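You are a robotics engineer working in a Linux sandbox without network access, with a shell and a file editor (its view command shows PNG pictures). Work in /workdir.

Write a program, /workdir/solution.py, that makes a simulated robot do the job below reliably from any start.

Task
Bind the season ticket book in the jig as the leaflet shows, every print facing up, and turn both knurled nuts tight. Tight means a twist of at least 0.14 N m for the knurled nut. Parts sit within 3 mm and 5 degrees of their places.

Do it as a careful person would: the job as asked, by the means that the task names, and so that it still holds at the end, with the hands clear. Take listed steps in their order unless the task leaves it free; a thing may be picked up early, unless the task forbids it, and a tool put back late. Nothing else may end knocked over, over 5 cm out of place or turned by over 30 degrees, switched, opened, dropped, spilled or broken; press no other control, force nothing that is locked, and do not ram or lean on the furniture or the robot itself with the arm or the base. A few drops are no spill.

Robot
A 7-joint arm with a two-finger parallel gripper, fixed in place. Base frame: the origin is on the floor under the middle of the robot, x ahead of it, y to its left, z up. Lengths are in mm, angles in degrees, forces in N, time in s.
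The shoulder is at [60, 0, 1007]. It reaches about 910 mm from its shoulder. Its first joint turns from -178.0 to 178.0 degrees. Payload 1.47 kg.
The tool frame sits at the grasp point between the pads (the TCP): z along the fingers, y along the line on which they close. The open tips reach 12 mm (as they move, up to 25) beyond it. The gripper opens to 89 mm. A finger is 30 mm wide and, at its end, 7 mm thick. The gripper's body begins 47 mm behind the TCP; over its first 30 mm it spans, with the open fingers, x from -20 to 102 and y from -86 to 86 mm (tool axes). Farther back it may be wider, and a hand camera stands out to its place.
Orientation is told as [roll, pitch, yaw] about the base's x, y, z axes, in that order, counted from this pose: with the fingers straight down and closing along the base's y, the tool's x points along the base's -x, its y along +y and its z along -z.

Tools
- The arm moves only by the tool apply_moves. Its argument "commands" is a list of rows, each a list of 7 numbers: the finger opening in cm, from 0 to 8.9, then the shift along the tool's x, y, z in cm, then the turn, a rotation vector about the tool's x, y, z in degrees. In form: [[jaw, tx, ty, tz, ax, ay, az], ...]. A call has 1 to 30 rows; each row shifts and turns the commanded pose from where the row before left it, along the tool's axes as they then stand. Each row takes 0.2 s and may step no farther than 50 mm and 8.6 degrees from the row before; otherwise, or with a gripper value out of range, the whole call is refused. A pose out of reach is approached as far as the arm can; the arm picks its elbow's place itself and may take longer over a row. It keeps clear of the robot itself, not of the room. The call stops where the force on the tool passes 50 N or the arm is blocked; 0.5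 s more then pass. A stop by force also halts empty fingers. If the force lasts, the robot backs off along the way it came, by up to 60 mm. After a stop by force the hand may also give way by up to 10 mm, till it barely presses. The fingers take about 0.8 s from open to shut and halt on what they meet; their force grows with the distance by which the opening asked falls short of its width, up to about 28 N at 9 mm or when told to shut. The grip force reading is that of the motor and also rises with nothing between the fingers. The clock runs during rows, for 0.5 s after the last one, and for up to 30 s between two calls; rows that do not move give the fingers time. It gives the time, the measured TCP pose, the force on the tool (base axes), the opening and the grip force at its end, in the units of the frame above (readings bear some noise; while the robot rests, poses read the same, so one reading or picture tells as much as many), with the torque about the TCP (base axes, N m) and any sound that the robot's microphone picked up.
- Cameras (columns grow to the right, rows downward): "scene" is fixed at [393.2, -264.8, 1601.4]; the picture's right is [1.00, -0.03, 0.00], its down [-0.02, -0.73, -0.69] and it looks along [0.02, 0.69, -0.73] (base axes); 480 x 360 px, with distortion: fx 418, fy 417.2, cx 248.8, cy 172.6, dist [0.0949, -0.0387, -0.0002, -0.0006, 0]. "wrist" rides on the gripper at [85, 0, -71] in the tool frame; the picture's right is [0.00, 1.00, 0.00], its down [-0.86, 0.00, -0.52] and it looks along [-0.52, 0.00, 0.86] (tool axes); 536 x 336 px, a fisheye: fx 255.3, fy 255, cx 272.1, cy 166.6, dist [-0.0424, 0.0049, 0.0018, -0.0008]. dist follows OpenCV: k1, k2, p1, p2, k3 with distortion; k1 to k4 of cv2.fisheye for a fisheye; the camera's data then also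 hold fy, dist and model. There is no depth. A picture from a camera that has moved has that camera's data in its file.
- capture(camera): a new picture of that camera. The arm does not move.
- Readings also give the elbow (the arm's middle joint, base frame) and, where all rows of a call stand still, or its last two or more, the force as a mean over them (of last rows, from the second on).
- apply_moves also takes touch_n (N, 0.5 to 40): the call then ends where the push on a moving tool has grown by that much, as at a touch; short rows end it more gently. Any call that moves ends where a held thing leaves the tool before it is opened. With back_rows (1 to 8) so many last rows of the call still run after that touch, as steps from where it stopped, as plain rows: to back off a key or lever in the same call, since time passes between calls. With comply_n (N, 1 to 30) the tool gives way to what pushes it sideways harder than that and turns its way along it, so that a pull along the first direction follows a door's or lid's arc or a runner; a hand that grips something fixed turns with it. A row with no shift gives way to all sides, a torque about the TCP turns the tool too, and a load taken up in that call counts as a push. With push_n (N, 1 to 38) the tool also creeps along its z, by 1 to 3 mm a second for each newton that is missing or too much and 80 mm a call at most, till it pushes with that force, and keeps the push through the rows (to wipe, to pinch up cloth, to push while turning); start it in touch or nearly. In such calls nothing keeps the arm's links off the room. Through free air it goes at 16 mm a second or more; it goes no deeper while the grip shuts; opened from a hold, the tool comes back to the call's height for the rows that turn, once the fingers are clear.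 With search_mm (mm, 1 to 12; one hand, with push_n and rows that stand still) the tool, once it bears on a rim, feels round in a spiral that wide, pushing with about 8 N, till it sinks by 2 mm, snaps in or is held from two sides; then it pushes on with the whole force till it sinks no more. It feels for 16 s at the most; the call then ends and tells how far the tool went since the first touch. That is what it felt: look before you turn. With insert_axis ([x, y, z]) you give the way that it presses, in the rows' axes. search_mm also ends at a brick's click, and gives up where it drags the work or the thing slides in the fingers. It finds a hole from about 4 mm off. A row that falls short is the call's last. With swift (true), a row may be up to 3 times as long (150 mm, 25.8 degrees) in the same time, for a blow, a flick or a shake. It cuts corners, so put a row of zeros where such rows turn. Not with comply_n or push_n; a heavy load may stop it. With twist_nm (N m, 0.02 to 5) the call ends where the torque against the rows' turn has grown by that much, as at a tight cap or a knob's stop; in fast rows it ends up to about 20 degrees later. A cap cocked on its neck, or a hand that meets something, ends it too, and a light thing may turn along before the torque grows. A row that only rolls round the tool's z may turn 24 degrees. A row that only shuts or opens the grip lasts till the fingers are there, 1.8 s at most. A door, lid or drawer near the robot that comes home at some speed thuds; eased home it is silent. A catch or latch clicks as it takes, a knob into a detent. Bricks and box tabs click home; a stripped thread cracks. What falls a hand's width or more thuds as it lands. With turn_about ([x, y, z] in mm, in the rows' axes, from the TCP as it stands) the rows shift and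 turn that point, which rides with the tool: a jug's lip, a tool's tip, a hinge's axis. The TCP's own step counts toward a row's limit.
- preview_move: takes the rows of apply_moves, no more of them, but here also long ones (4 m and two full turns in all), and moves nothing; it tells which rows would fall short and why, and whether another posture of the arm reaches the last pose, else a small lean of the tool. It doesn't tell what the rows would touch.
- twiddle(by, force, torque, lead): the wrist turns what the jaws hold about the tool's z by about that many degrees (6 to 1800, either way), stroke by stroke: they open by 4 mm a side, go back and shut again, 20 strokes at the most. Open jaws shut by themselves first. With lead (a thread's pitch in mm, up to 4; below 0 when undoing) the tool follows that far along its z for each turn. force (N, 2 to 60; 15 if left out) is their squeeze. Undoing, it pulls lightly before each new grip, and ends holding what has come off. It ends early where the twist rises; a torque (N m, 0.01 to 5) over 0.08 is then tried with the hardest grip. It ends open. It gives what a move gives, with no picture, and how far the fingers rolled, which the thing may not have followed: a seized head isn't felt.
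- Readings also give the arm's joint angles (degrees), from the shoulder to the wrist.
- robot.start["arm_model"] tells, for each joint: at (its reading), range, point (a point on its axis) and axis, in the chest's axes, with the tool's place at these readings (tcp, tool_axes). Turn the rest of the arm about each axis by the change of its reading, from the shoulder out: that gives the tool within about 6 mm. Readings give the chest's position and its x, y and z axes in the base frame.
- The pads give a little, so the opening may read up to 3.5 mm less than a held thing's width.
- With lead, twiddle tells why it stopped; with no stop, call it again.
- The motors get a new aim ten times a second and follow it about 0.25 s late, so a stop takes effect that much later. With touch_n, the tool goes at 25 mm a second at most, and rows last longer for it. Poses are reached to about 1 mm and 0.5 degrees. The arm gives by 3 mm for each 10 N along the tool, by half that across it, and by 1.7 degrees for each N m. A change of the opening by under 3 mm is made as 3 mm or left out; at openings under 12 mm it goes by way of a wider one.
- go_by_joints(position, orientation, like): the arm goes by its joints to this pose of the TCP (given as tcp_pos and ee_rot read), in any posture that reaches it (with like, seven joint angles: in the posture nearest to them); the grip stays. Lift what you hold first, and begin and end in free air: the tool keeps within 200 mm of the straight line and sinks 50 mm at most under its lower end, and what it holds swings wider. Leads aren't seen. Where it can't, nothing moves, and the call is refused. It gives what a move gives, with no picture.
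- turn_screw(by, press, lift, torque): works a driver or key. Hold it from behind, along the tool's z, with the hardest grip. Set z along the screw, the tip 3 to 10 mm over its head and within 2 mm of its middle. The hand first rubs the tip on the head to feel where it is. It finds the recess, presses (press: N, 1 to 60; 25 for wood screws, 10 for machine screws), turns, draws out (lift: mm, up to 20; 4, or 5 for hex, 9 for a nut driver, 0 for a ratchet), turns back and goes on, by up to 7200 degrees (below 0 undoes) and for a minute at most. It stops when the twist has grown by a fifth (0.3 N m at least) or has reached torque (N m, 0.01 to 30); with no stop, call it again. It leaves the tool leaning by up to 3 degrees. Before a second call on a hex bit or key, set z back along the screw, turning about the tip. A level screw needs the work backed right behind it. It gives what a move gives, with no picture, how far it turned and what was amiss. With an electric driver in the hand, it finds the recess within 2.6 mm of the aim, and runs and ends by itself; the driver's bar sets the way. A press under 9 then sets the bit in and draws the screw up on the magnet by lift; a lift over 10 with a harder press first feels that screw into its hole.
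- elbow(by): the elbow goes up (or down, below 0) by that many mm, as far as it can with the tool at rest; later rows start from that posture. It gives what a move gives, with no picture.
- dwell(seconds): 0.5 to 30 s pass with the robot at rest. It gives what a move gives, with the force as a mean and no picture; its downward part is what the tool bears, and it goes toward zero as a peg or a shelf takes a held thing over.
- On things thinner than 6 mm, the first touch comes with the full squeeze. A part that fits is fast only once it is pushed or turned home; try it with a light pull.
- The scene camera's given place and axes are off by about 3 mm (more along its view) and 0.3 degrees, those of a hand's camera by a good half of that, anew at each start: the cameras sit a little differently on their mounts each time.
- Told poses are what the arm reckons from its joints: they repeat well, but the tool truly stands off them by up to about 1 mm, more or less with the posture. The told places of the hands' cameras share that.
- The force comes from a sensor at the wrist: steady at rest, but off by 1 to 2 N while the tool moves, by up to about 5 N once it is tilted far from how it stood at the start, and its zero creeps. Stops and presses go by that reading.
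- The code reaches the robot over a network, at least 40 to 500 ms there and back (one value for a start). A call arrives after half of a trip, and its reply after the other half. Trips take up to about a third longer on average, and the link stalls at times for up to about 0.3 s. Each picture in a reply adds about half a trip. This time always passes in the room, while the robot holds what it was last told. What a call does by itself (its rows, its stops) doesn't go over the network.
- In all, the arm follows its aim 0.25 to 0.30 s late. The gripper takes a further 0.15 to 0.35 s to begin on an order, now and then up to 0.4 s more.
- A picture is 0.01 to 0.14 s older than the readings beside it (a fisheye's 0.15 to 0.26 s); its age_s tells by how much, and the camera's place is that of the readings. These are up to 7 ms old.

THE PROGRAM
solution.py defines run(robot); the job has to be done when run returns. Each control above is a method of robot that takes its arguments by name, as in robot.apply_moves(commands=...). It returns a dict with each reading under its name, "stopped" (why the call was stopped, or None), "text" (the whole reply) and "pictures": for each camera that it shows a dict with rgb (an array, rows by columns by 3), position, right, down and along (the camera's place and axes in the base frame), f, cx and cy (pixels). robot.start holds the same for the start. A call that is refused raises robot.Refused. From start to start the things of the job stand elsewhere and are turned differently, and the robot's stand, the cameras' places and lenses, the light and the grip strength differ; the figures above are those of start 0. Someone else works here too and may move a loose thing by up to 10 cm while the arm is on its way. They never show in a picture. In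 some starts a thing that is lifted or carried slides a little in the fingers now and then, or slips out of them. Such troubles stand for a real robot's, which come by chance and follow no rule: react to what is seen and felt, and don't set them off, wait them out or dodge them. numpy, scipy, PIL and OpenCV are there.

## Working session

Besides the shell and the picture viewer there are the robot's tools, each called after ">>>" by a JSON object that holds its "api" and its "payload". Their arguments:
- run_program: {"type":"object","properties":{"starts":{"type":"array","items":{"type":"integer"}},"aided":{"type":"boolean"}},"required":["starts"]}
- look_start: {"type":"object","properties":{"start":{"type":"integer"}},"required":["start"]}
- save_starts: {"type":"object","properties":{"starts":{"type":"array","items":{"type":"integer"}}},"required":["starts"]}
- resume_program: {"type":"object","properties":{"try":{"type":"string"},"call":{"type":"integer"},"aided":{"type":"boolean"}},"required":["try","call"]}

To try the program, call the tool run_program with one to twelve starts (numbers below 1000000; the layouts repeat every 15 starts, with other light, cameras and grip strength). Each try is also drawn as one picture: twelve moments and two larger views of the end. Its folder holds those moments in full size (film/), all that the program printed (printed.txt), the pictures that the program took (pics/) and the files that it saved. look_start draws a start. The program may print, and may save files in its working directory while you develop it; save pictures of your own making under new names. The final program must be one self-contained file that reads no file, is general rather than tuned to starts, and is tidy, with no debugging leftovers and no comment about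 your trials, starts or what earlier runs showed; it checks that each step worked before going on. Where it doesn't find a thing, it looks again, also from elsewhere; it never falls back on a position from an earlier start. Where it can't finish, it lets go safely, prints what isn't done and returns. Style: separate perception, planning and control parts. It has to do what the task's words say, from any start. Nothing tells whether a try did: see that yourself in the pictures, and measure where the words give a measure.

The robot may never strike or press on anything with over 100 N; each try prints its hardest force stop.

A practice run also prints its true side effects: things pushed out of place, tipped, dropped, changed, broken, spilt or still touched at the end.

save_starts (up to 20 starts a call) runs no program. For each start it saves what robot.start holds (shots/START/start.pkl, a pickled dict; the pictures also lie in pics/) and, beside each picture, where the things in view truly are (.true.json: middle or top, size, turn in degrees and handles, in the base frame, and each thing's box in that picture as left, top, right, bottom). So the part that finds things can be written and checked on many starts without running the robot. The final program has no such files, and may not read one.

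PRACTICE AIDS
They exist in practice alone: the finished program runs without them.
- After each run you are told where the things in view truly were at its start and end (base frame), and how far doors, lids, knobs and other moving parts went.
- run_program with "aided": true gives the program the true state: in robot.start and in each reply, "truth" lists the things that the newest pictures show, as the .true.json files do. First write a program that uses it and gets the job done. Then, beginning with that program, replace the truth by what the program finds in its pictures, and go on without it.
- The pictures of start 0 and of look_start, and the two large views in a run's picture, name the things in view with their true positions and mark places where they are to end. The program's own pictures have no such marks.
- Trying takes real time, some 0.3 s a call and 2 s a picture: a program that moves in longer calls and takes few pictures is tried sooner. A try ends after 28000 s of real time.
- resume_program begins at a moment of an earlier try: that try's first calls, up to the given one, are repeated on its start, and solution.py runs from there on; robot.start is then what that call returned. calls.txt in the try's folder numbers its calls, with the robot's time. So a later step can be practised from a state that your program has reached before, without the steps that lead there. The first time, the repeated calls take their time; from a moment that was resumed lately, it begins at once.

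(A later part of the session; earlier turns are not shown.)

```bash
cd /workdir; for r in runs/042*; do echo $r; grep -E "cover at|felt|feel|short|touch \[|  in \[|pull|nut top|rose to|put aside|SOUND|TROUBLE" $r/log.txt | sed -E 's/ J \[[^]]*\]//; s/the twist at the wrist rose to the torque asked for/TIGHT/; s/it sank and bears again, or is held from two sid.*/SANK/' | cut -c1-130; grep held $r/log.txt | awk '{ if ($NF>0.05) print }' | cut -c1-110; grep measure $r/log.txt | awk '{ if ($(NF-2)<1.45 || $NF>0.6) print }' | cut -c1-110; done
```

```text
runs/042_start81
[30 p9 62s]   cover at [-0.12 -0.03  3.72  0.12  0.19  0.11] z 807.1 F [0.0, 0.0, -0.8] w 5.9 row 7: touch
[31 p9 67s]   felt [6.26 0.39 1.8  0.02 0.09 0.1 ] z 805.1 F [0.8, -0.9, 3.6] w 5.9 
[65 p12 176s]   feel: room 0.9 [ 0.26 -0.03] z 778.5 F [-0.3, -0.2, 1.1] w 52.0 row 2: SANK
[145 p20 345s]   put aside [ 0.32 -1.88  1.12 -0.11  0.45 -0.05] z 773.8 F [-0.4, -0.4, 1.6] w 52.0 row 7: touch
[163 p22 392s]   feel: room 0.5 [-0.95 -0.35] z 798.1 F [-0.4, -1.0, 4.5] w 52.0 
[185 p24 450s]   feel: room 1.2 [ 1.04 -0.98] z 804.8 F [2.6, 6.3, 3.7] w 52.0 
[223 p28 526s]   put aside [ 0.26 -2.92  0.61  0.23 -0.05 -0.18] z 772.9 F [0.0, -0.5, 1.3] w 52.0 row 7: touch
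[241 p30 570s]   feel: room 0.3 [0.64 1.19] z 815.9 F [-4.9, -1.1, 4.5] w 52.0 
[284 p34 666s]   feel: room 0.6 [-1.97  0.72] z 823.8 F [-1.2, -2.4, 4.4] w 18.0 
[305 p35 714s]   touch [ 0.33 -0.71  3.51 -0.3   0.3  -0.08] z 835.2 F [-0.4, -0.7, 1.2] w 20.0 row 9: touch
[305 p35 714s]   in [ 0.33 -0.71  3.51 -0.3   0.3  -0.08] z 835.2 F [-0.4, -0.7, 1.2] w 20.0 row 9: touch
[313 p35 871s]   twist [  0.96  -1.36   1.7    0.07   0.27 152.12] 364.0 4 z 828.5 F [0.2, 0.1, 0.9] w 29.5 TIGHT
[317 p35 882s]   nut top 11.63 z 837.4 F [-0.7, -2.3, 6.2] w 0.0 
[333 p36 918s]   touch [ 0.19  0.64  4.1   0.2  -0.1   0.12] z 834.8 F [0.5, -0.7, 1.0] w 20.0 row 9: touch
[333 p36 918s]   in [ 0.19  0.64  4.1   0.2  -0.1   0.12] z 834.8 F [0.5, -0.7, 1.0] w 20.0 row 9: touch
[341 p36 1078s]   twist [ -0.03   0.15   1.4    0.33  -0.49 157.82] 374.0 5 z 828.8 F [-0.6, -0.5, 0.7] w 30.8 TIGHT
[345 p36 1090s]   nut top 11.73 z 837.5 F [-1.4, -2.3, 5.8] w 0.0 
[26 p9 56s]   held [-2.57  0.09 -0.8  -0.29  0.82 -1.38] 0.92 moved 0.12
[65 p12 176s]   feel: room 0.9 [ 0.26 -0.03] z 778.5 F [-0.3, -0.2, 1.1] w 52.0 J [ 36  35  20 102 -16  44 -69
[17 p8 40s]   measure [ 0.8  -1.34  5.07 -3.11 -2.68  0.28] 0.8 1.37 mis 0.27
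[269 p33 627s]   measure [ 1.55 -0.24  1.08 -0.01  0.31 -0.23] 0.73 1.38 mis 0.34
runs/042_start82
[31 p9 60s]   cover at [ 0.65  0.25  0.5  -0.07  0.25  0.14] z 804.6 F [0.4, -0.2, 0.5] w 6.0 row 10: touch
[116 p18 232s]   feel: room 0.8 [ 0.07 -0.92] z 796.4 F [0.1, -0.4, 1.4] w 52.0 row 2: SANK
[138 p20 294s]   feel: room 1.5 [-1.09 -1.13] z 799.1 F [1.1, -2.7, 5.3] w 52.0 
[160 p22 345s]   feel: room 0.1 [ 0.93 -0.19] z 803.7 F [-0.6, -0.2, 1.4] w 52.0 row 2: SANK
[200 p26 438s]   feel: room 0.8 [ 0.14 -1.81] z 816.4 F [3.0, 1.9, 3.1] w 52.0 
[222 p28 479s]   feel: room 0.9 [-0.16  0.22] z 818.5 F [0.2, 0.5, 1.0] w 52.0 row 2: SANK
[268 p31 573s]   touch [ 0.49  0.48  0.6  -0.   -0.    0.08] z 837.5 F [0.2, 0.3, 0.0] w 19.5 row 7: touch
[269 p31 581s]   in [ 0.28 -0.01  4.5   0.6  -0.3   0.39] z 833.6 F [0.1, 0.6, 0.3] w 19.5 row 2: SANK
[277 p31 737s]   twist [  0.21  -0.65   0.6   -0.5   -0.2  132.88] 344.0 4 z 829.6 F [0.0, 0.5, -0.2] w 29.6 TIGHT
[281 p31 748s]   nut top 11.17 z 837.4 F [-1.6, -1.9, 6.0] w 0.0 
[297 p32 778s]   touch [ 0.19 -0.38  3.99  0.    0.1  -0.32] z 834.9 F [0.0, 0.3, 0.2] w 20.0 row 9: touch
[297 p32 778s]   in [ 0.19 -0.38  3.99  0.    0.1  -0.32] z 834.9 F [0.0, 0.3, 0.2] w 20.0 row 9: touch
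[305 p32 937s]   twist [  1.11  -1.02   0.9   -0.52  -0.45 155.58] 380.0 4 z 829.3 F [-0.3, 0.5, -0.2] w 29.6 TIGHT
[309 p32 948s]   nut top 11.47 z 837.7 F [-1.7, -2.0, 5.8] w 0.0 
[116 p18 232s]   feel: room 0.8 [ 0.07 -0.92] z 796.4 F [0.1, -0.4, 1.4] w 52.0 J [ 33  24  16 116 -11  40 -76
[160 p22 345s]   feel: room 0.1 [ 0.93 -0.19] z 803.7 F [-0.6, -0.2, 1.4] w 52.0 J [ 26  23  23 117 -14  40 -7
[222 p28 479s]   feel: room 0.9 [-0.16  0.22] z 818.5 F [0.2, 0.5, 1.0] w 52.0 J [ 21  23  29 115 -16  44 -73]
[269 p31 581s]   in [ 0.28 -0.01  4.5   0.6  -0.3   0.39] z 833.6 F [0.1, 0.6, 0.3] w 19.5 J [ 27  26  29 108 
[207 p27 454s]   measure [ 0.47 -1.91  0.62 -0.01 -0.11 -0.04] 0.8 1.44 mis 0.11
runs/042_start83
[31 p9 64s]   cover at [-0.2   0.4   9.15 -0.02  0.25  0.02] z 809.2 F [0.8, 0.5, -0.7] w 6.0 row 4: touch
[32 p9 82s]   felt [ 1.42  3.45  4.55 -1.5   0.69 -2.24] z 804.3 F [0.5, -5.0, 5.4] w 6.0 
[75 p14 177s]   feel: room 0.4 [-0.28 -0.77] z 784.0 F [0.6, -0.5, 1.4] w 52.0 row 2: SANK
[97 p16 228s]   feel: room 0.5 [-0.06  0.63] z 790.1 F [0.1, 0.2, 1.1] w 52.0 row 2: SANK
[121 p19 296s]   feel: room 0.3 [ 2.09 -2.22] z 795.9 F [5.0, 6.1, 2.6] w 52.0 
[137 p21 334s]   put aside [-0.45  1.33 -0.7   0.11  0.04  0.32] z 772.6 F [0.3, 0.3, 0.5] w 52.0 row 7: touch
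[173 p25 406s]   feel: room -0.3 [-0.21  0.64] z 803.3 F [0.5, 0.0, 2.0] w 52.0 row 2: SANK
[195 p27 450s]   feel: room 0.3 [0.29 0.49] z 809.9 F [-0.5, -1.0, 1.5] w 52.0 row 2: SANK
[212 p29 487s]   put aside [ 0.31  1.21  0.09 -0.21 -0.29  0.13] z 772.9 F [-0.4, -0.3, 0.2] w 52.0 
[292 p36 641s]   touch [-0.26  0.6   3.31  0.1  -0.4   0.15] z 835.4 F [0.1, -0.2, 0.9] w 19.6 row 8: touch
[292 p36 641s]   in [-0.26  0.6   3.31  0.1  -0.4   0.15] z 835.4 F [0.1, -0.2, 0.9] w 19.6 row 8: touch
[300 p36 799s]   twist [ -1.09  -0.26  -0.8    0.47   0.53 140.55] 354.0 4 z 831.0 F [0.7, 0.8, 0.6] w 29.7 TIGHT
[304 p36 810s]   nut top 11.3 z 836.9 F [-0.9, -1.6, 6.4] w 0.0 
[318 p38 842s]   put aside [-0.01 -0.02 -0.46 -0.12  0.17 -0.  ] z 765.7 F [0.4, 0.1, 1.3] w 20.0 row 7: touch
[336 p39 876s]   touch [-0.36  0.8  -0.08 -0.2  -0.3  -0.35] z 839.1 F [0.4, 0.1, 1.3] w 19.1 row 7: touch
[337 p39 886s]   in [-0.14  0.45  3.62  1.1  -0.5  -0.14] z 835.4 F [0.0, -0.2, 0.9] w 19.1 row 2: SANK
[345 p39 1043s]   twist [ -0.46  -1.61   0.5   -0.17  -0.09 144.95] 354.0 4 z 829.7 F [0.3, -0.2, 1.0] w 29.7 TIGHT
[349 p39 1054s]   nut top 11.3 z 836.9 F [-1.2, -2.3, 6.6] w 0.0 
[26 p9 57s]   held [ 1.67  0.51  2.43 -0.05 -1.05  0.69] 0.81 moved 0.13
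[75 p14 177s]   feel: room 0.4 [-0.28 -0.77] z 784.0 F [0.6, -0.5, 1.4] w 52.0 J [ 44  43  11  86  -9  51 -76]
[97 p16 228s]   feel: room 0.5 [-0.06  0.63] z 790.1 F [0.1, 0.2, 1.1] w 52.0 J [ 41  43  15  86 -12  52 -74] 
[173 p25 406s]   feel: room -0.3 [-0.21  0.64] z 803.3 F [0.5, 0.0, 2.0] w 52.0 J [ 30  44  30  86 -23  54 -69
[195 p27 450s]   feel: room 0.3 [0.29 0.49] z 809.9 F [-0.5, -1.0, 1.5] w 52.0 J [ 31  44  29  85 -23  56 -68]
[337 p39 886s]   in [-0.14  0.45  3.62  1.1  -0.5  -0.14] z 835.4 F [0.0, -0.2, 0.9] w 19.1 J [ 38  42  15  79
[17 p8 42s]   measure [ 0.71  0.33 -1.05 -0.76  0.43 -0.41] 0.8 1.4 mis 0.19
[307 p37 822s]   measure [ -6.6  -12.18  15.55  -0.08   0.15  -0.  ] 0.52 0.84 mis 0.42
[309 p38 826s]   measure [-1.84 -0.57 -0.44 -0.12 -0.11 -0.  ] 0.71 1.37 mis 0.04
```

>>> {"api": "run_program", "payload": {"starts": [85,86,87,88,89]}}

```text
start 85: the program ran to its end; ended at 936 s after 336 calls; force stops 0; side effects: none; picture: runs/043_start85/film.png
truly, at the start (base frame, mm): back cover middle [397.0, 300.0, 770.0], turned -42.0 degrees; green ticket pad middle [622.0, 215.0, 758.0], turned -36.0 degrees; orange ticket pad middle [112.0, 599.0, 758.0], turned -35.0 degrees; blue ticket pad middle [810.0, 184.0, 758.0], turned -36.0 degrees; black divider middle [705.0, 41.0, 756.0], turned -36.0 degrees; pink ticket pad middle [212.0, 741.0, 758.0], turned -35.0 degrees; yellow ticket pad middle [570.0, 145.0, 758.0], turned -36.0 degrees; purple ticket pad middle [251.0, 501.0, 758.0], turned -35.0 degrees; white divider middle [160.0, 667.0, 756.0], turned -35.0 degrees; front cover middle [758.0, 114.0, 756.0], turned -36.0 degrees; binding strap middle [351.0, 643.0, 756.0], turned -35.0 degrees;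 knurled nut middle [619.0, 412.0, 745.0], turned 165.0 degrees; knurled nut middle [363.0, 436.0, 745.0], turned -18.0 degrees; ribbed board middle [232.0, 621.0, 747.0], turned -35.0 degrees
truly, at the end (base frame, mm): back cover middle [502.0, 432.0, 782.0], turned -45.0 degrees; green ticket pad middle [502.0, 432.0, 759.0], turned -45.0 degrees; orange ticket pad middle [502.0, 432.0, 765.0], turned -45.0 degrees; blue ticket pad middle [502.0, 432.0, 771.0], turned -45.0 degrees; black divider middle [500.0, 429.0, 775.0], turned -45.0 degrees; pink ticket pad middle [502.0, 432.0, 779.0], turned -45.0 degrees; yellow ticket pad middle [503.0, 432.0, 785.0], turned -45.0 degrees; purple ticket pad middle [502.0, 432.0, 791.0], turned -45.0 degrees; white divider middle [500.0, 429.0, 795.0], turned -45.0 degrees; front cover middle [503.0, 432.0, 797.0], turned -45.0 degrees; binding strap middle [513.0, 444.0, 800.0], turned -45.0 degrees; knurled nut middle [545.0, 412.0, 807.0], turned -96.0 degrees; knurled nut middle [481.0, 475.0, 807.0], turned -96.0 degrees; box leaflet middle [821.0, 432.0, 873.0], turned 135.0 degrees; ribbed board middle [690.0, 165.0, 747.0], turned -36.0 degrees; ticket book leaflet middle [502.0, 753.0, 873.0], turned -44.0 degrees
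truly, parts that move: teal box right front ear turns from 90 (shut) to 0 (open) degrees: -0 at the start, -0 to -0 on the way, -0 at the end; teal box right back ear turns from 90 (shut) to 0 (open) degrees: 0 at the start, 0 to 0 on the way, 0 at the end
The book is bound and both nuts are tight.

start 86: the program ran to its end; ended at 1178 s after 338 calls; force stops 0; side effects: none; picture: runs/043_start86/film.png
truly, at the start (base frame, mm): back cover middle [217.0, 558.0, 785.0], turned -45.0 degrees; green ticket pad middle [505.0, 243.0, 758.0], turned -59.0 degrees; orange ticket pad middle [36.0, 618.0, 758.0], turned -45.0 degrees; blue ticket pad middle [667.0, 141.0, 758.0], turned -59.0 degrees; black divider middle [514.0, 51.0, 756.0], turned -59.0 degrees; pink ticket pad middle [159.0, 740.0, 758.0], turned -45.0 degrees; yellow ticket pad middle [430.0, 199.0, 758.0], turned -59.0 degrees; purple ticket pad middle [155.0, 497.0, 758.0], turned -45.0 degrees; white divider middle [95.0, 677.0, 756.0], turned -45.0 degrees; front cover middle [592.0, 97.0, 756.0], turned -59.0 degrees; binding strap middle [279.0, 619.0, 756.0], turned -45.0 degrees; knurled nut middle [-9.0, 558.0, 745.0], turned 20.0 degrees; knurled nut middle [344.0, 337.0, 745.0], turned -82.0 degrees; ribbed board middle [157.0, 619.0, 747.0], turned -45.0 degrees
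truly, at the end (base frame, mm): back cover middle [360.0, 432.0, 782.0], turned -45.0 degrees; green ticket pad middle [360.0, 432.0, 759.0], turned -45.0 degrees; orange ticket pad middle [361.0, 432.0, 765.0], turned -45.0 degrees; blue ticket pad middle [361.0, 432.0, 771.0], turned -45.0 degrees; black divider middle [358.0, 429.0, 775.0], turned -45.0 degrees; pink ticket pad middle [361.0, 432.0, 779.0], turned -45.0 degrees; yellow ticket pad middle [361.0, 432.0, 785.0], turned -45.0 degrees; purple ticket pad middle [360.0, 432.0, 791.0], turned -45.0 degrees; white divider middle [358.0, 429.0, 795.0], turned -45.0 degrees; front cover middle [360.0, 431.0, 797.0], turned -45.0 degrees; binding strap middle [372.0, 443.0, 800.0], turned 135.0 degrees; knurled nut middle [404.0, 411.0, 807.0], turned 178.0 degrees; knurled nut middle [340.0, 475.0, 807.0], turned 140.0 degrees; box leaflet middle [680.0, 432.0, 873.0], turned 135.0 degrees; ribbed board middle [548.0, 170.0, 747.0], turned -59.0 degrees; ribbed board middle [157.0, 619.0, 747.0], turned -45.0 degrees
truly, parts that move: teal box right front ear turns from 90 (shut) to 0 (open) degrees: -0 at the start, -0 to -0 on the way, -0 at the end
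The book is bound and both nuts are tight.

start 87: the program ran to its end; ended at 1048 s after 352 calls; force stops 0; side effects: none; picture: runs/043_start87/film.png
truly, at the start (base frame, mm): back cover middle [389.0, 415.0, 777.0], turned 17.0 degrees; green ticket pad middle [577.0, 305.0, 758.0], turned -46.0 degrees; orange ticket pad middle [105.0, 648.0, 758.0], turned -46.0 degrees; blue ticket pad middle [758.0, 245.0, 758.0], turned -46.0 degrees; black divider middle [631.0, 121.0, 756.0], turned -46.0 degrees; pink ticket pad middle [230.0, 769.0, 758.0], turned -46.0 degrees; yellow ticket pad middle [515.0, 245.0, 758.0], turned -46.0 degrees; purple ticket pad middle [223.0, 526.0, 758.0], turned -46.0 degrees; white divider middle [165.0, 706.0, 756.0], turned -46.0 degrees; front cover middle [696.0, 184.0, 756.0], turned -46.0 degrees; binding strap middle [348.0, 647.0, 756.0], turned -46.0 degrees; knurled nut middle [374.0, 348.0, 745.0], turned -70.0 degrees; knurled nut middle [460.0, 562.0, 745.0], turned 30.0 degrees
truly, at the end (base frame, mm): back cover middle [467.0, 467.0, 782.0], turned -45.0 degrees; green ticket pad middle [467.0, 467.0, 759.0], turned -45.0 degrees; orange ticket pad middle [468.0, 467.0, 765.0], turned -45.0 degrees; blue ticket pad middle [468.0, 467.0, 771.0], turned -45.0 degrees; black divider middle [465.0, 465.0, 775.0], turned -45.0 degrees; pink ticket pad middle [467.0, 468.0, 779.0], turned -45.0 degrees; yellow ticket pad middle [467.0, 467.0, 785.0], turned -45.0 degrees; purple ticket pad middle [467.0, 468.0, 791.0], turned -45.0 degrees; white divider middle [465.0, 465.0, 795.0], turned -45.0 degrees; front cover middle [467.0, 466.0, 797.0], turned -45.0 degrees; binding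 strap middle [478.0, 478.0, 800.0], turned 135.0 degrees; knurled nut middle [447.0, 510.0, 807.0], turned 151.0 degrees; knurled nut middle [510.0, 446.0, 807.0], turned 97.0 degrees; box leaflet middle [786.0, 468.0, 873.0], turned 135.0 degrees; ribbed board middle [636.0, 245.0, 747.0], turned -46.0 degrees; ticket book leaflet middle [450.0, 793.0, 873.0], turned -43.0 degrees
truly, parts that move: teal box right back ear turns from 90 (shut) to 0 (open) degrees: 0 at the start, 0 to 0 on the way, 0 at the end; teal box right front ear turns from 90 (shut) to 0 (open) degrees: -0 at the start, -0 to -0 on the way, -0 at the end
The book is bound and both nuts are tight.

start 88: the program ran to its end; ended at 996 s after 328 calls; force stops 0; side effects: none; picture: runs/043_start88/film.png
truly, at the start (base frame, mm): back cover middle [88.0, 513.0, 770.0], turned -40.0 degrees; green ticket pad middle [543.0, 271.0, 758.0], turned -50.0 degrees; orange ticket pad middle [55.0, 649.0, 758.0], turned -45.0 degrees; blue ticket pad middle [719.0, 196.0, 758.0], turned -50.0 degrees; black divider middle [583.0, 82.0, 756.0], turned -50.0 degrees; pink ticket pad middle [178.0, 772.0, 758.0], turned -45.0 degrees; yellow ticket pad middle [476.0, 215.0, 758.0], turned -50.0 degrees; purple ticket pad middle [175.0, 529.0, 758.0], turned -45.0 degrees; white divider middle [114.0, 708.0, 756.0], turned -45.0 degrees; front cover middle [652.0, 140.0, 756.0], turned -50.0 degrees; binding strap middle [298.0, 652.0, 756.0], turned -45.0 degrees; knurled nut middle [517.0, 410.0, 745.0], turned 60.0 degrees; knurled nut middle [460.0, 108.0, 745.0], turned 149.0 degrees; ribbed board middle [597.0, 206.0, 747.0], turned -50.0 degrees
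truly, at the end (base frame, mm): back cover middle [396.0, 467.0, 782.0], turned -45.0 degrees; green ticket pad middle [396.0, 467.0, 759.0], turned -45.0 degrees; orange ticket pad middle [396.0, 467.0, 765.0], turned -45.0 degrees; blue ticket pad middle [396.0, 468.0, 771.0], turned -45.0 degrees; black divider middle [394.0, 465.0, 775.0], turned -45.0 degrees; pink ticket pad middle [396.0, 467.0, 779.0], turned -46.0 degrees; yellow ticket pad middle [396.0, 467.0, 785.0], turned -45.0 degrees; purple ticket pad middle [396.0, 468.0, 791.0], turned -45.0 degrees; white divider middle [393.0, 465.0, 795.0], turned -45.0 degrees; front cover middle [395.0, 467.0, 797.0], turned -45.0 degrees; binding strap middle [407.0, 479.0, 800.0], turned -45.0 degrees; knurled nut middle [439.0, 447.0, 807.0], turned -110.0 degrees; knurled nut middle [375.0, 510.0, 807.0], turned 42.0 degrees; box leaflet middle [715.0, 468.0, 873.0], turned 135.0 degrees; ribbed board middle [597.0, 206.0, 747.0], turned -50.0 degrees; ticket book leaflet middle [381.0, 805.0, 873.0], turned -47.0 degrees
truly, parts that move: teal box right side turns from 90 (shut) to 0 (open) degrees: 0 at the start, 0 to 0 on the way, 0 at the end
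The book is bound and both nuts are tight.

start 89: the program ran to its end; ended at 1059 s after 361 calls; force stops 0; side effects: none; picture: runs/043_start89/film.png
truly, at the start (base frame, mm): back cover middle [317.0, 423.0, 770.0], turned 95.0 degrees; green ticket pad middle [565.0, 337.0, 758.0], turned -43.0 degrees; orange ticket pad middle [56.0, 672.0, 758.0], turned -46.0 degrees; blue ticket pad middle [748.0, 284.0, 758.0], turned -43.0 degrees; black divider middle [626.0, 155.0, 756.0], turned -43.0 degrees; pink ticket pad middle [182.0, 792.0, 758.0], turned -46.0 degrees; yellow ticket pad middle [505.0, 274.0, 758.0], turned -43.0 degrees; purple ticket pad middle [174.0, 549.0, 758.0], turned -46.0 degrees; white divider middle [116.0, 730.0, 756.0], turned -46.0 degrees; front cover middle [688.0, 220.0, 756.0], turned -43.0 degrees; binding strap middle [299.0, 669.0, 756.0], turned -46.0 degrees; knurled nut middle [368.0, 320.0, 745.0], turned -22.0 degrees; knurled nut middle [406.0, 372.0, 745.0], turned -153.0 degrees; ribbed board middle [627.0, 279.0, 747.0], turned -43.0 degrees; box leaflet middle [750.0, 503.0, 873.0], turned 135.0 degrees
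truly, at the end (base frame, mm): back cover middle [432.0, 502.0, 782.0], turned -45.0 degrees; green ticket pad middle [432.0, 502.0, 759.0], turned -45.0 degrees; orange ticket pad middle [432.0, 502.0, 765.0], turned -45.0 degrees; blue ticket pad middle [432.0, 502.0, 771.0], turned -45.0 degrees; black divider middle [430.0, 500.0, 775.0], turned -45.0 degrees; pink ticket pad middle [433.0, 502.0, 779.0], turned -45.0 degrees; yellow ticket pad middle [432.0, 502.0, 785.0], turned -45.0 degrees; purple ticket pad middle [432.0, 503.0, 791.0], turned -45.0 degrees; white divider middle [429.0, 500.0, 795.0], turned -45.0 degrees; front cover middle [432.0, 503.0, 797.0], turned -45.0 degrees; binding strap middle [443.0, 513.0, 800.0], turned 135.0 degrees; knurled nut middle [411.0, 545.0, 807.0], turned -162.0 degrees; knurled nut middle [475.0, 481.0, 807.0], turned 64.0 degrees; box leaflet middle [750.0, 503.0, 873.0], turned 135.0 degrees; ribbed board middle [627.0, 279.0, 747.0], turned -43.0 degrees; ticket book leaflet middle [421.0, 811.0, 873.0], turned -47.0 degrees
The book is bound and both nuts are tight.
```

```bash
cd /workdir; ls runs | tail -12; python3 dev/final.py; wc -l solution.py
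```

```text
039_start19
040_start19
041_start76
041_start80
042_start81
042_start82
042_start83
043_start85
043_start86
043_start87
043_start88
043_start89
unused ['_', '__init__', 'run']
undefined []
long [] lines 1396
1396 solution.py
```

```bash
cd /workdir; for d in runs/043_*; do echo == $d; grep -E "cover at|felt|short|pull|TROUBLE|held" $d/log.txt | head -40 | cut -c1-160; done | head -150
```

```text
== runs/043_start85
[26 p9 53s]   held [-0.83 -0.79 -0.36 -0.59  0.51 -0.41] 0.82 moved 0.06
[31 p9 60s]   cover at [ 0.26  0.24 -0.7  -0.11  0.2   0.04] z 803.6 F [-0.3, 0.2, 0.0] w 6.0 J [ 35  42   6  84  -5  53 -91] 
[49 p12 93s]   held [ 0.02  0.24 -0.26  0.08 -0.05  0.1 ] 0.84 moved 0.0
[70 p14 136s]   held [ 0.13 -0.15  0.19  0.21  0.11  0.23] 0.82 moved -0.02
[76 p14 157s]   feel: room 0.22 [1.  0.2] z 783.8 F [-1.0, -0.2, 2.0] w 52.1 J [ 37  41   8  89  -7  49 -86] row 2: it sank and bears again, or is held from two
[90 p16 188s]   held [ 0.54  0.05 -0.09  0.08  0.08 -0.19] 0.97 moved 0.0
[104 p18 216s]   held [ 0.39 -0.03  0.06  0.01  0.05  0.07] 0.84 moved 0.0
[110 p18 228s]   feel: room 0.02 [-0.82 -0.23] z 789.6 F [-0.3, 0.3, 0.6] w 52.1 J [ 39  40   6  90  -5  49 -87] row 2: it sank and bears again, or is held from
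[126 p20 261s]   held [-0.17 -0.06  0.18 -0.41 -0.04  0.03] 0.83 moved -0.19
[146 p22 298s]   held [ 0.22 -0.4   0.21 -0.07  0.16 -0.82] 0.93 moved 0.0
[160 p24 324s]   held [-0.02 -0.13 -0.21  0.06 -0.11  0.02] 0.93 moved 0.0
[181 p26 362s]   held [ 0.68  0.18  0.04 -0.22 -0.16 -0.17] 0.98 moved 0.01
[202 p28 400s]   held [ 0.03 -0.29 -0.17  0.16 -0.22  0.  ] 0.91 moved 0.0
[223 p30 440s]   held [ 0.07 -0.69  0.46 -0.05  0.03  0.3 ] 0.87 moved 0.0
[244 p32 479s]   held [ 0.05 -0.24  0.33  2.88  0.07 -0.09] 0.86 moved 0.05
[265 p34 516s]   held [ 0.95 -0.2  -1.39 -0.74 -0.74 -0.05] 0.93 moved 0.1
[320 p36 763s]   in [-1.3   2.21  3.93  1.3  -0.39  0.57] z 834.9 F [-0.2, 0.1, 0.3] w 19.9 J [ 21  45  27  78 -21  63 -82] row 2: it sank and bears again, or i
== runs/043_start86
[26 p9 67s]   held [ 0.76 -0.37  0.26 -0.62  0.16 -0.27] 0.96 moved -0.07
[31 p9 77s]   cover at [-0.02 -0.15  3.99  0.04  0.23  0.04] z 807.5 F [-0.1, 0.1, -0.3] w 6.0 J [ 45  24   4 113  -2  42 -83] row 8: touch
[32 p9 94s]   felt [ 1.53  1.1  -1.29  0.14 -0.27 -0.36] z 802.6 F [-1.7, -2.8, 5.1] w 6.0 J [ 44  24   5 113  -4  41 -82] 
[50 p12 137s]   held [ 1.13 -0.62  0.06 -0.01  0.09 -0.39] 0.96 moved 0.03
[53 p12 152s]   feel: room 40.2 [-0.1   0.37] z 817.8 F [0.3, 0.0, 0.7] w 52.0 J [ 43  21  12 115  -7  42 -74] row 2: it sank and bears again, or is held from t
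[55 p12 161s]   feel: room 0.4 [1.13 1.43] z 778.0 F [-0.2, 0.1, 1.8] w 52.0 J [ 44  27  11 115 -10  38 -71] row 2: it sank and bears again, or is held from two
[71 p14 202s]   held [ 0.59  0.21 -0.02  0.28  0.05 -0.19] 0.84 moved 0.03
[77 p14 214s]   feel: room 34.2 [0.16 0.25] z 817.8 F [0.0, 0.0, 0.7] w 52.0 J [ 42  22  14 114  -7  43 -75] row 2: it sank and bears again, or is held from two
[79 p14 224s]   feel: room 0.1 [2.45 0.23] z 783.7 F [-0.2, 0.1, 0.9] w 52.0 J [ 41  26  13 115  -8  38 -74] row 2: it sank and bears again, or is held from two
[94 p16 264s]   held [ 0.39  0.06  0.16 -0.48  0.02 -0.01] 0.91 moved 0.03
[100 p16 282s]   feel: room 0.9 [0.85 0.76] z 790.5 F [0.0, 0.3, 1.3] w 52.0 J [ 38  25  16 116  -8  38 -75] row 2: it sank and bears again, or is held from two
[116 p18 322s]   held [-0.46 -0.    0.34  0.39 -0.14 -0.12] 0.81 moved 0.03
[122 p18 342s]   feel: room 0.4 [1.46 1.03] z 796.0 F [-0.3, -0.1, 0.8] w 52.0 J [ 36  25  19 115 -12  41 -72] row 2: it sank and bears again, or is held from t
[137 p20 377s]   held [ 0.09  0.07  0.31 -0.33  0.05  0.03] 1.0 moved 0.0
[151 p22 409s]   held [-0.24  0.07  0.19 -0.51 -0.09 -0.01] 0.98 moved 0.0
[157 p22 424s]   feel: room 19.1 [2.54 0.62] z 816.7 F [-0.3, 0.5, 0.5] w 52.0 J [ 31  23  24 115 -13  42 -71] row 2: it sank and bears again, or is held from t
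[159 p22 432s]   feel: room 0.5 [0.65 1.79] z 798.1 F [-0.6, 0.1, 1.2] w 52.0 J [ 32  26  24 115 -15  41 -70] row 2: it sank and bears again, or is held from tw
[175 p24 469s]   held [ 0.02  0.35  0.28  0.15 -0.07 -0.13] 0.98 moved 0.0
[181 p24 484s]   feel: room 14.1 [3.11 0.8 ] z 817.7 F [-0.2, 0.4, 0.2] w 52.0 J [ 29  24  27 114 -15  45 -70] row 2: it sank and bears again, or is held from t
[183 p24 493s]   feel: room -0.3 [2.9  1.79] z 803.3 F [-0.4, -0.2, 1.0] w 52.0 J [ 29  26  26 113 -16  44 -68] row 2: it sank and bears again, or is held from 
[199 p26 530s]   held [-0.01  0.3   0.21 -0.37 -0.04 -0.34] 0.95 moved -0.02
[205 p26 545s]   feel: room 0.2 [-0.33  0.54] z 809.8 F [-0.3, -1.1, 1.7] w 52.0 J [ 28  25  28 114 -17  43 -67] row 2: it sank and bears again, or is held from
[218 p28 580s]   held [ 0.1  -0.17  0.36  0.34 -0.11 -0.01] 0.76 moved 0.0
[239 p30 628s]   held [ 0.25 -0.2   0.43  0.11 -0.3  -0.26] 0.91 moved 0.0
[266 p32 710s]   held [ 0.93 -0.27 -0.63 -0.04 -0.64 -0.3 ] 0.83 moved -0.02
== runs/043_start87
[26 p9 55s]   held [ 0.65 -0.47  0.26 -0.38 -0.38 -0.2 ] 0.88 moved -0.04
[31 p9 62s]   cover at [ 0.97  0.34  2.57  0.02  0.07 -0.12] z 805.6 F [1.5, -0.7, 0.3] w 6.0 J [ 39  41   6  85  -4  52 -87] row 9: touch
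[49 p12 95s]   held [ 0.35 -0.25 -0.21 -0.36  0.   -0.4 ] 0.96 moved 0.0
[55 p12 107s]   feel: room 38.7 [1.81 0.89] z 816.3 F [0.1, -0.4, 0.8] w 52.0 J [ 41  37   9  89  -7  52 -82] row 2: it sank and bears again, or is held from tw
[57 p12 115s]   feel: room 0.5 [3.08 1.18] z 778.1 F [0.3, 0.1, 1.0] w 52.0 J [ 41  41   9  90  -8  47 -81] row 2: it sank and bears again, or is held from two 
[73 p14 149s]   held [ 0.4  -0.41  0.3  -0.49  0.36 -0.39] 0.96 moved 0.0
[79 p14 164s]   feel: room 0.3 [1.53 1.1 ] z 783.9 F [0.4, -0.2, 0.7] w 52.0 J [ 39  41  11  90 -10  48 -80] row 2: it sank and bears again, or is held from two
[95 p16 197s]   held [-0.1  -0.   -0.02 -0.27  0.02 -0.13] 0.9 moved 0.0
[110 p18 226s]   held [ 0.56 -0.4  -0.41 -0.46 -0.13 -0.28] 0.93 moved 0.01
[116 p18 241s]   feel: room 0.1 [1.41 0.93] z 789.7 F [-0.2, 0.3, 1.0] w 52.0 J [ 39  40  11  90  -7  49 -82] row 2: it sank and bears again, or is held from tw
[132 p20 273s]   held [-0.08  0.12  0.67 -0.46 -0.22 -0.2 ] 0.79 moved -0.02
[153 p22 330s]   held [ 0.09  0.49  0.31 -0.42  0.13 -0.53] 0.92 moved 0.0
[167 p24 355s]   held [ 0.45  0.1   0.01 -0.25  0.03 -0.12] 0.96 moved 0.0
[189 p26 413s]   held [ 0.39 -0.63  0.09 -0.05 -0.04 -0.57] 0.98 moved -0.05
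[195 p26 430s]   feel: room 0.3 [1.67 0.25] z 803.9 F [0.5, 0.1, 1.6] w 52.0 J [ 28  41  25  89 -20  53 -74] row 2: it sank and bears again, or is held from two
[211 p28 461s]   held [ 0.22  0.53 -0.01 -0.3   0.   -0.14] 0.91 moved 0.0
[217 p28 476s]   feel: room 0.4 [-0.1  0.7] z 810.0 F [0.9, -0.4, 1.2] w 52.0 J [ 28  41  26  89 -21  53 -73] row 2: it sank and bears again, or is held from tw
[233 p30 509s]   held [ 0.22  0.01  0.1  -0.25 -0.1  -0.11] 0.84 moved 0.0
[239 p30 522s]   feel: room -0.0 [1.87 1.33] z 815.6 F [0.7, -0.1, 0.8] w 52.0 J [ 27  41  26  88 -18  54 -75] row 2: it sank and bears again, or is held from t
[255 p32 554s]   held [-0.46  0.46  1.07  0.88  0.71  0.26] 0.91 moved 0.05
[261 p32 568s]   feel: room 0.6 [3.21 1.2 ] z 818.2 F [0.2, -0.3, 1.8] w 52.0 J [ 28  41  26  87 -21  56 -73] row 2: it sank and bears again, or is held from tw
[279 p34 607s]   held [ 0.42  0.03  0.56  0.01 -0.12 -0.08] 0.83 moved -0.07
== runs/043_start88
[26 p9 57s]   held [ 1.27 -0.43 -0.12 -0.2   0.09 -0.05] 0.88 moved 0.0
[31 p9 64s]   cover at [-0.14 -0.01  3.24  0.05  0.27 -0.08] z 806.8 F [-0.2, 0.2, -0.2] w 6.0 J [ 42  32   7  99  -5  47 -81] row 9: touch
[32 p9 82s]   felt [ 2.11 -0.03 -1.54 -0.45 -0.63  0.42] z 802.7 F [-3.6, -0.8, 5.4] w 6.0 J [ 42  33   8  98  -7  48 -80] 
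[50 p12 117s]   held [ 0.61 -0.36 -0.29 -0.51 -0.08 -0.21] 0.91 moved 0.01
[56 p12 131s]   feel: room 0.6 [ 0.36 -0.64] z 778.2 F [0.1, -0.1, 1.1] w 52.0 J [ 44  34  11 101 -10  45 -72] row 2: it sank and bears again, or is held from t
[72 p14 165s]   held [ 0.07 -0.62 -0.26  0.24 -0.15 -0.22] 0.89 moved 0.0
[95 p16 230s]   held [ 0.51  0.19  0.01 -0.28  0.06 -0.1 ] 0.91 moved 0.0
[113 p18 268s]   held [ 0.4   0.48 -0.38 -0.61 -0.13 -0.4 ] 0.83 moved -0.04
[133 p20 306s]   held [-0.06  0.21  0.11 -0.19  0.32 -0.2 ] 0.92 moved 0.0
[147 p22 332s]   held [ 0.46 -0.32  0.77  0.02  0.03 -0.38] 0.8 moved 0.01
[169 p24 389s]   held [ 0.26  0.18 -0.33  0.29 -0.16  0.29] 0.93 moved 0.0
[190 p26 428s]   held [-0.24 -0.23  0.05  0.02  0.15 -0.09] 0.91 moved 0.0
[196 p26 448s]   feel: room 0.8 [1.52 1.16] z 810.4 F [-0.6, -0.7, 0.7] w 52.0 J [ 27  34  30 101 -21  50 -66] row 2: it sank and bears again, or is held from t
[212 p28 480s]   held [-0.2  -0.36 -0.26  0.05 -0.09 -0.07] 0.84 moved 0.0
[233 p30 519s]   held [-0.22 -0.19  0.87 -0.26  0.32 -0.01] 0.81 moved 0.03
[254 p32 556s]   held [-0.1   0.49 -1.07 -0.02 -0.4  -0.03] 0.8 moved -0.05
== runs/043_start89
[28 p9 65s]   held [ 0.34 -0.08  0.47 -0.03  0.21  0.  ] 0.86 moved 0.13
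[31 p9 70s]   cover at [-1.08 -0.93  2.68 -0.08  0.12  0.14] z 805.7 F [0.0, -0.1, -0.3] w 5.9 J [ 43  42   7  83  -6  54 -82] row 9: touch
[54 p12 131s]   held [ 0.49 -0.19  0.23  0.09 -0.07 -0.09] 0.93 moved 0.0
[76 p14 194s]   held [ 0.4  -0.15  0.48 -0.23 -0.02  0.18] 0.84 moved 0.03
[95 p16 234s]   held [ 0.22  0.36  0.06  0.05  0.29 -0.14] 0.92 moved 0.0
[110 p18 263s]   held [ 0.72 -0.17 -0.51 -0.43 -0.05 -0.06] 0.87 moved 0.03
[131 p20 304s]   held [ 0.03 -0.31 -0.21 -0.21 -0.2   0.07] 0.81 moved 0.05
[151 p22 342s]   held [0.57 0.12 0.2  0.17 0.32 0.03] 0.87 moved 0.0
[165 p24 367s]   held [ 0.11 -0.16  0.01 -0.39 -0.15 -0.01] 0.93 moved 0.0
[186 p26 408s]   held [ 0.4   0.18 -0.06  0.32 -0.22  0.18] 0.89 moved 0.0
[208 p28 465s]   held [ 0.2  -0.05  0.16 -0.   -0.01 -0.19] 0.89 moved 0.02
[228 p30 500s]   held [-0.15 -0.56  0.17  0.13  0.28 -0.14] 0.86 moved 0.0
[242 p32 526s]   held [ 0.32 -0.02  0.06 -0.08 -0.03  0.02] 0.84 moved 0.0
[263 p34 564s]   held [-0.11  0.06  0.36 -0.29  0.3   0.15] 0.79 moved 0.05
[286 p36 611s]   held [ 1.71  0.16 -2.17  0.39 -1.64  0.11] 0.9 moved 0.08
[345 p38 884s]   in [-0.68  0.03  5.02  0.4   0.1   0.26] z 833.5 F [0.2, 0.8, 0.6] w 19.1 J [ 28  44  28  80 -22  61 -73] row 2: it sank and bears again, or is
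```

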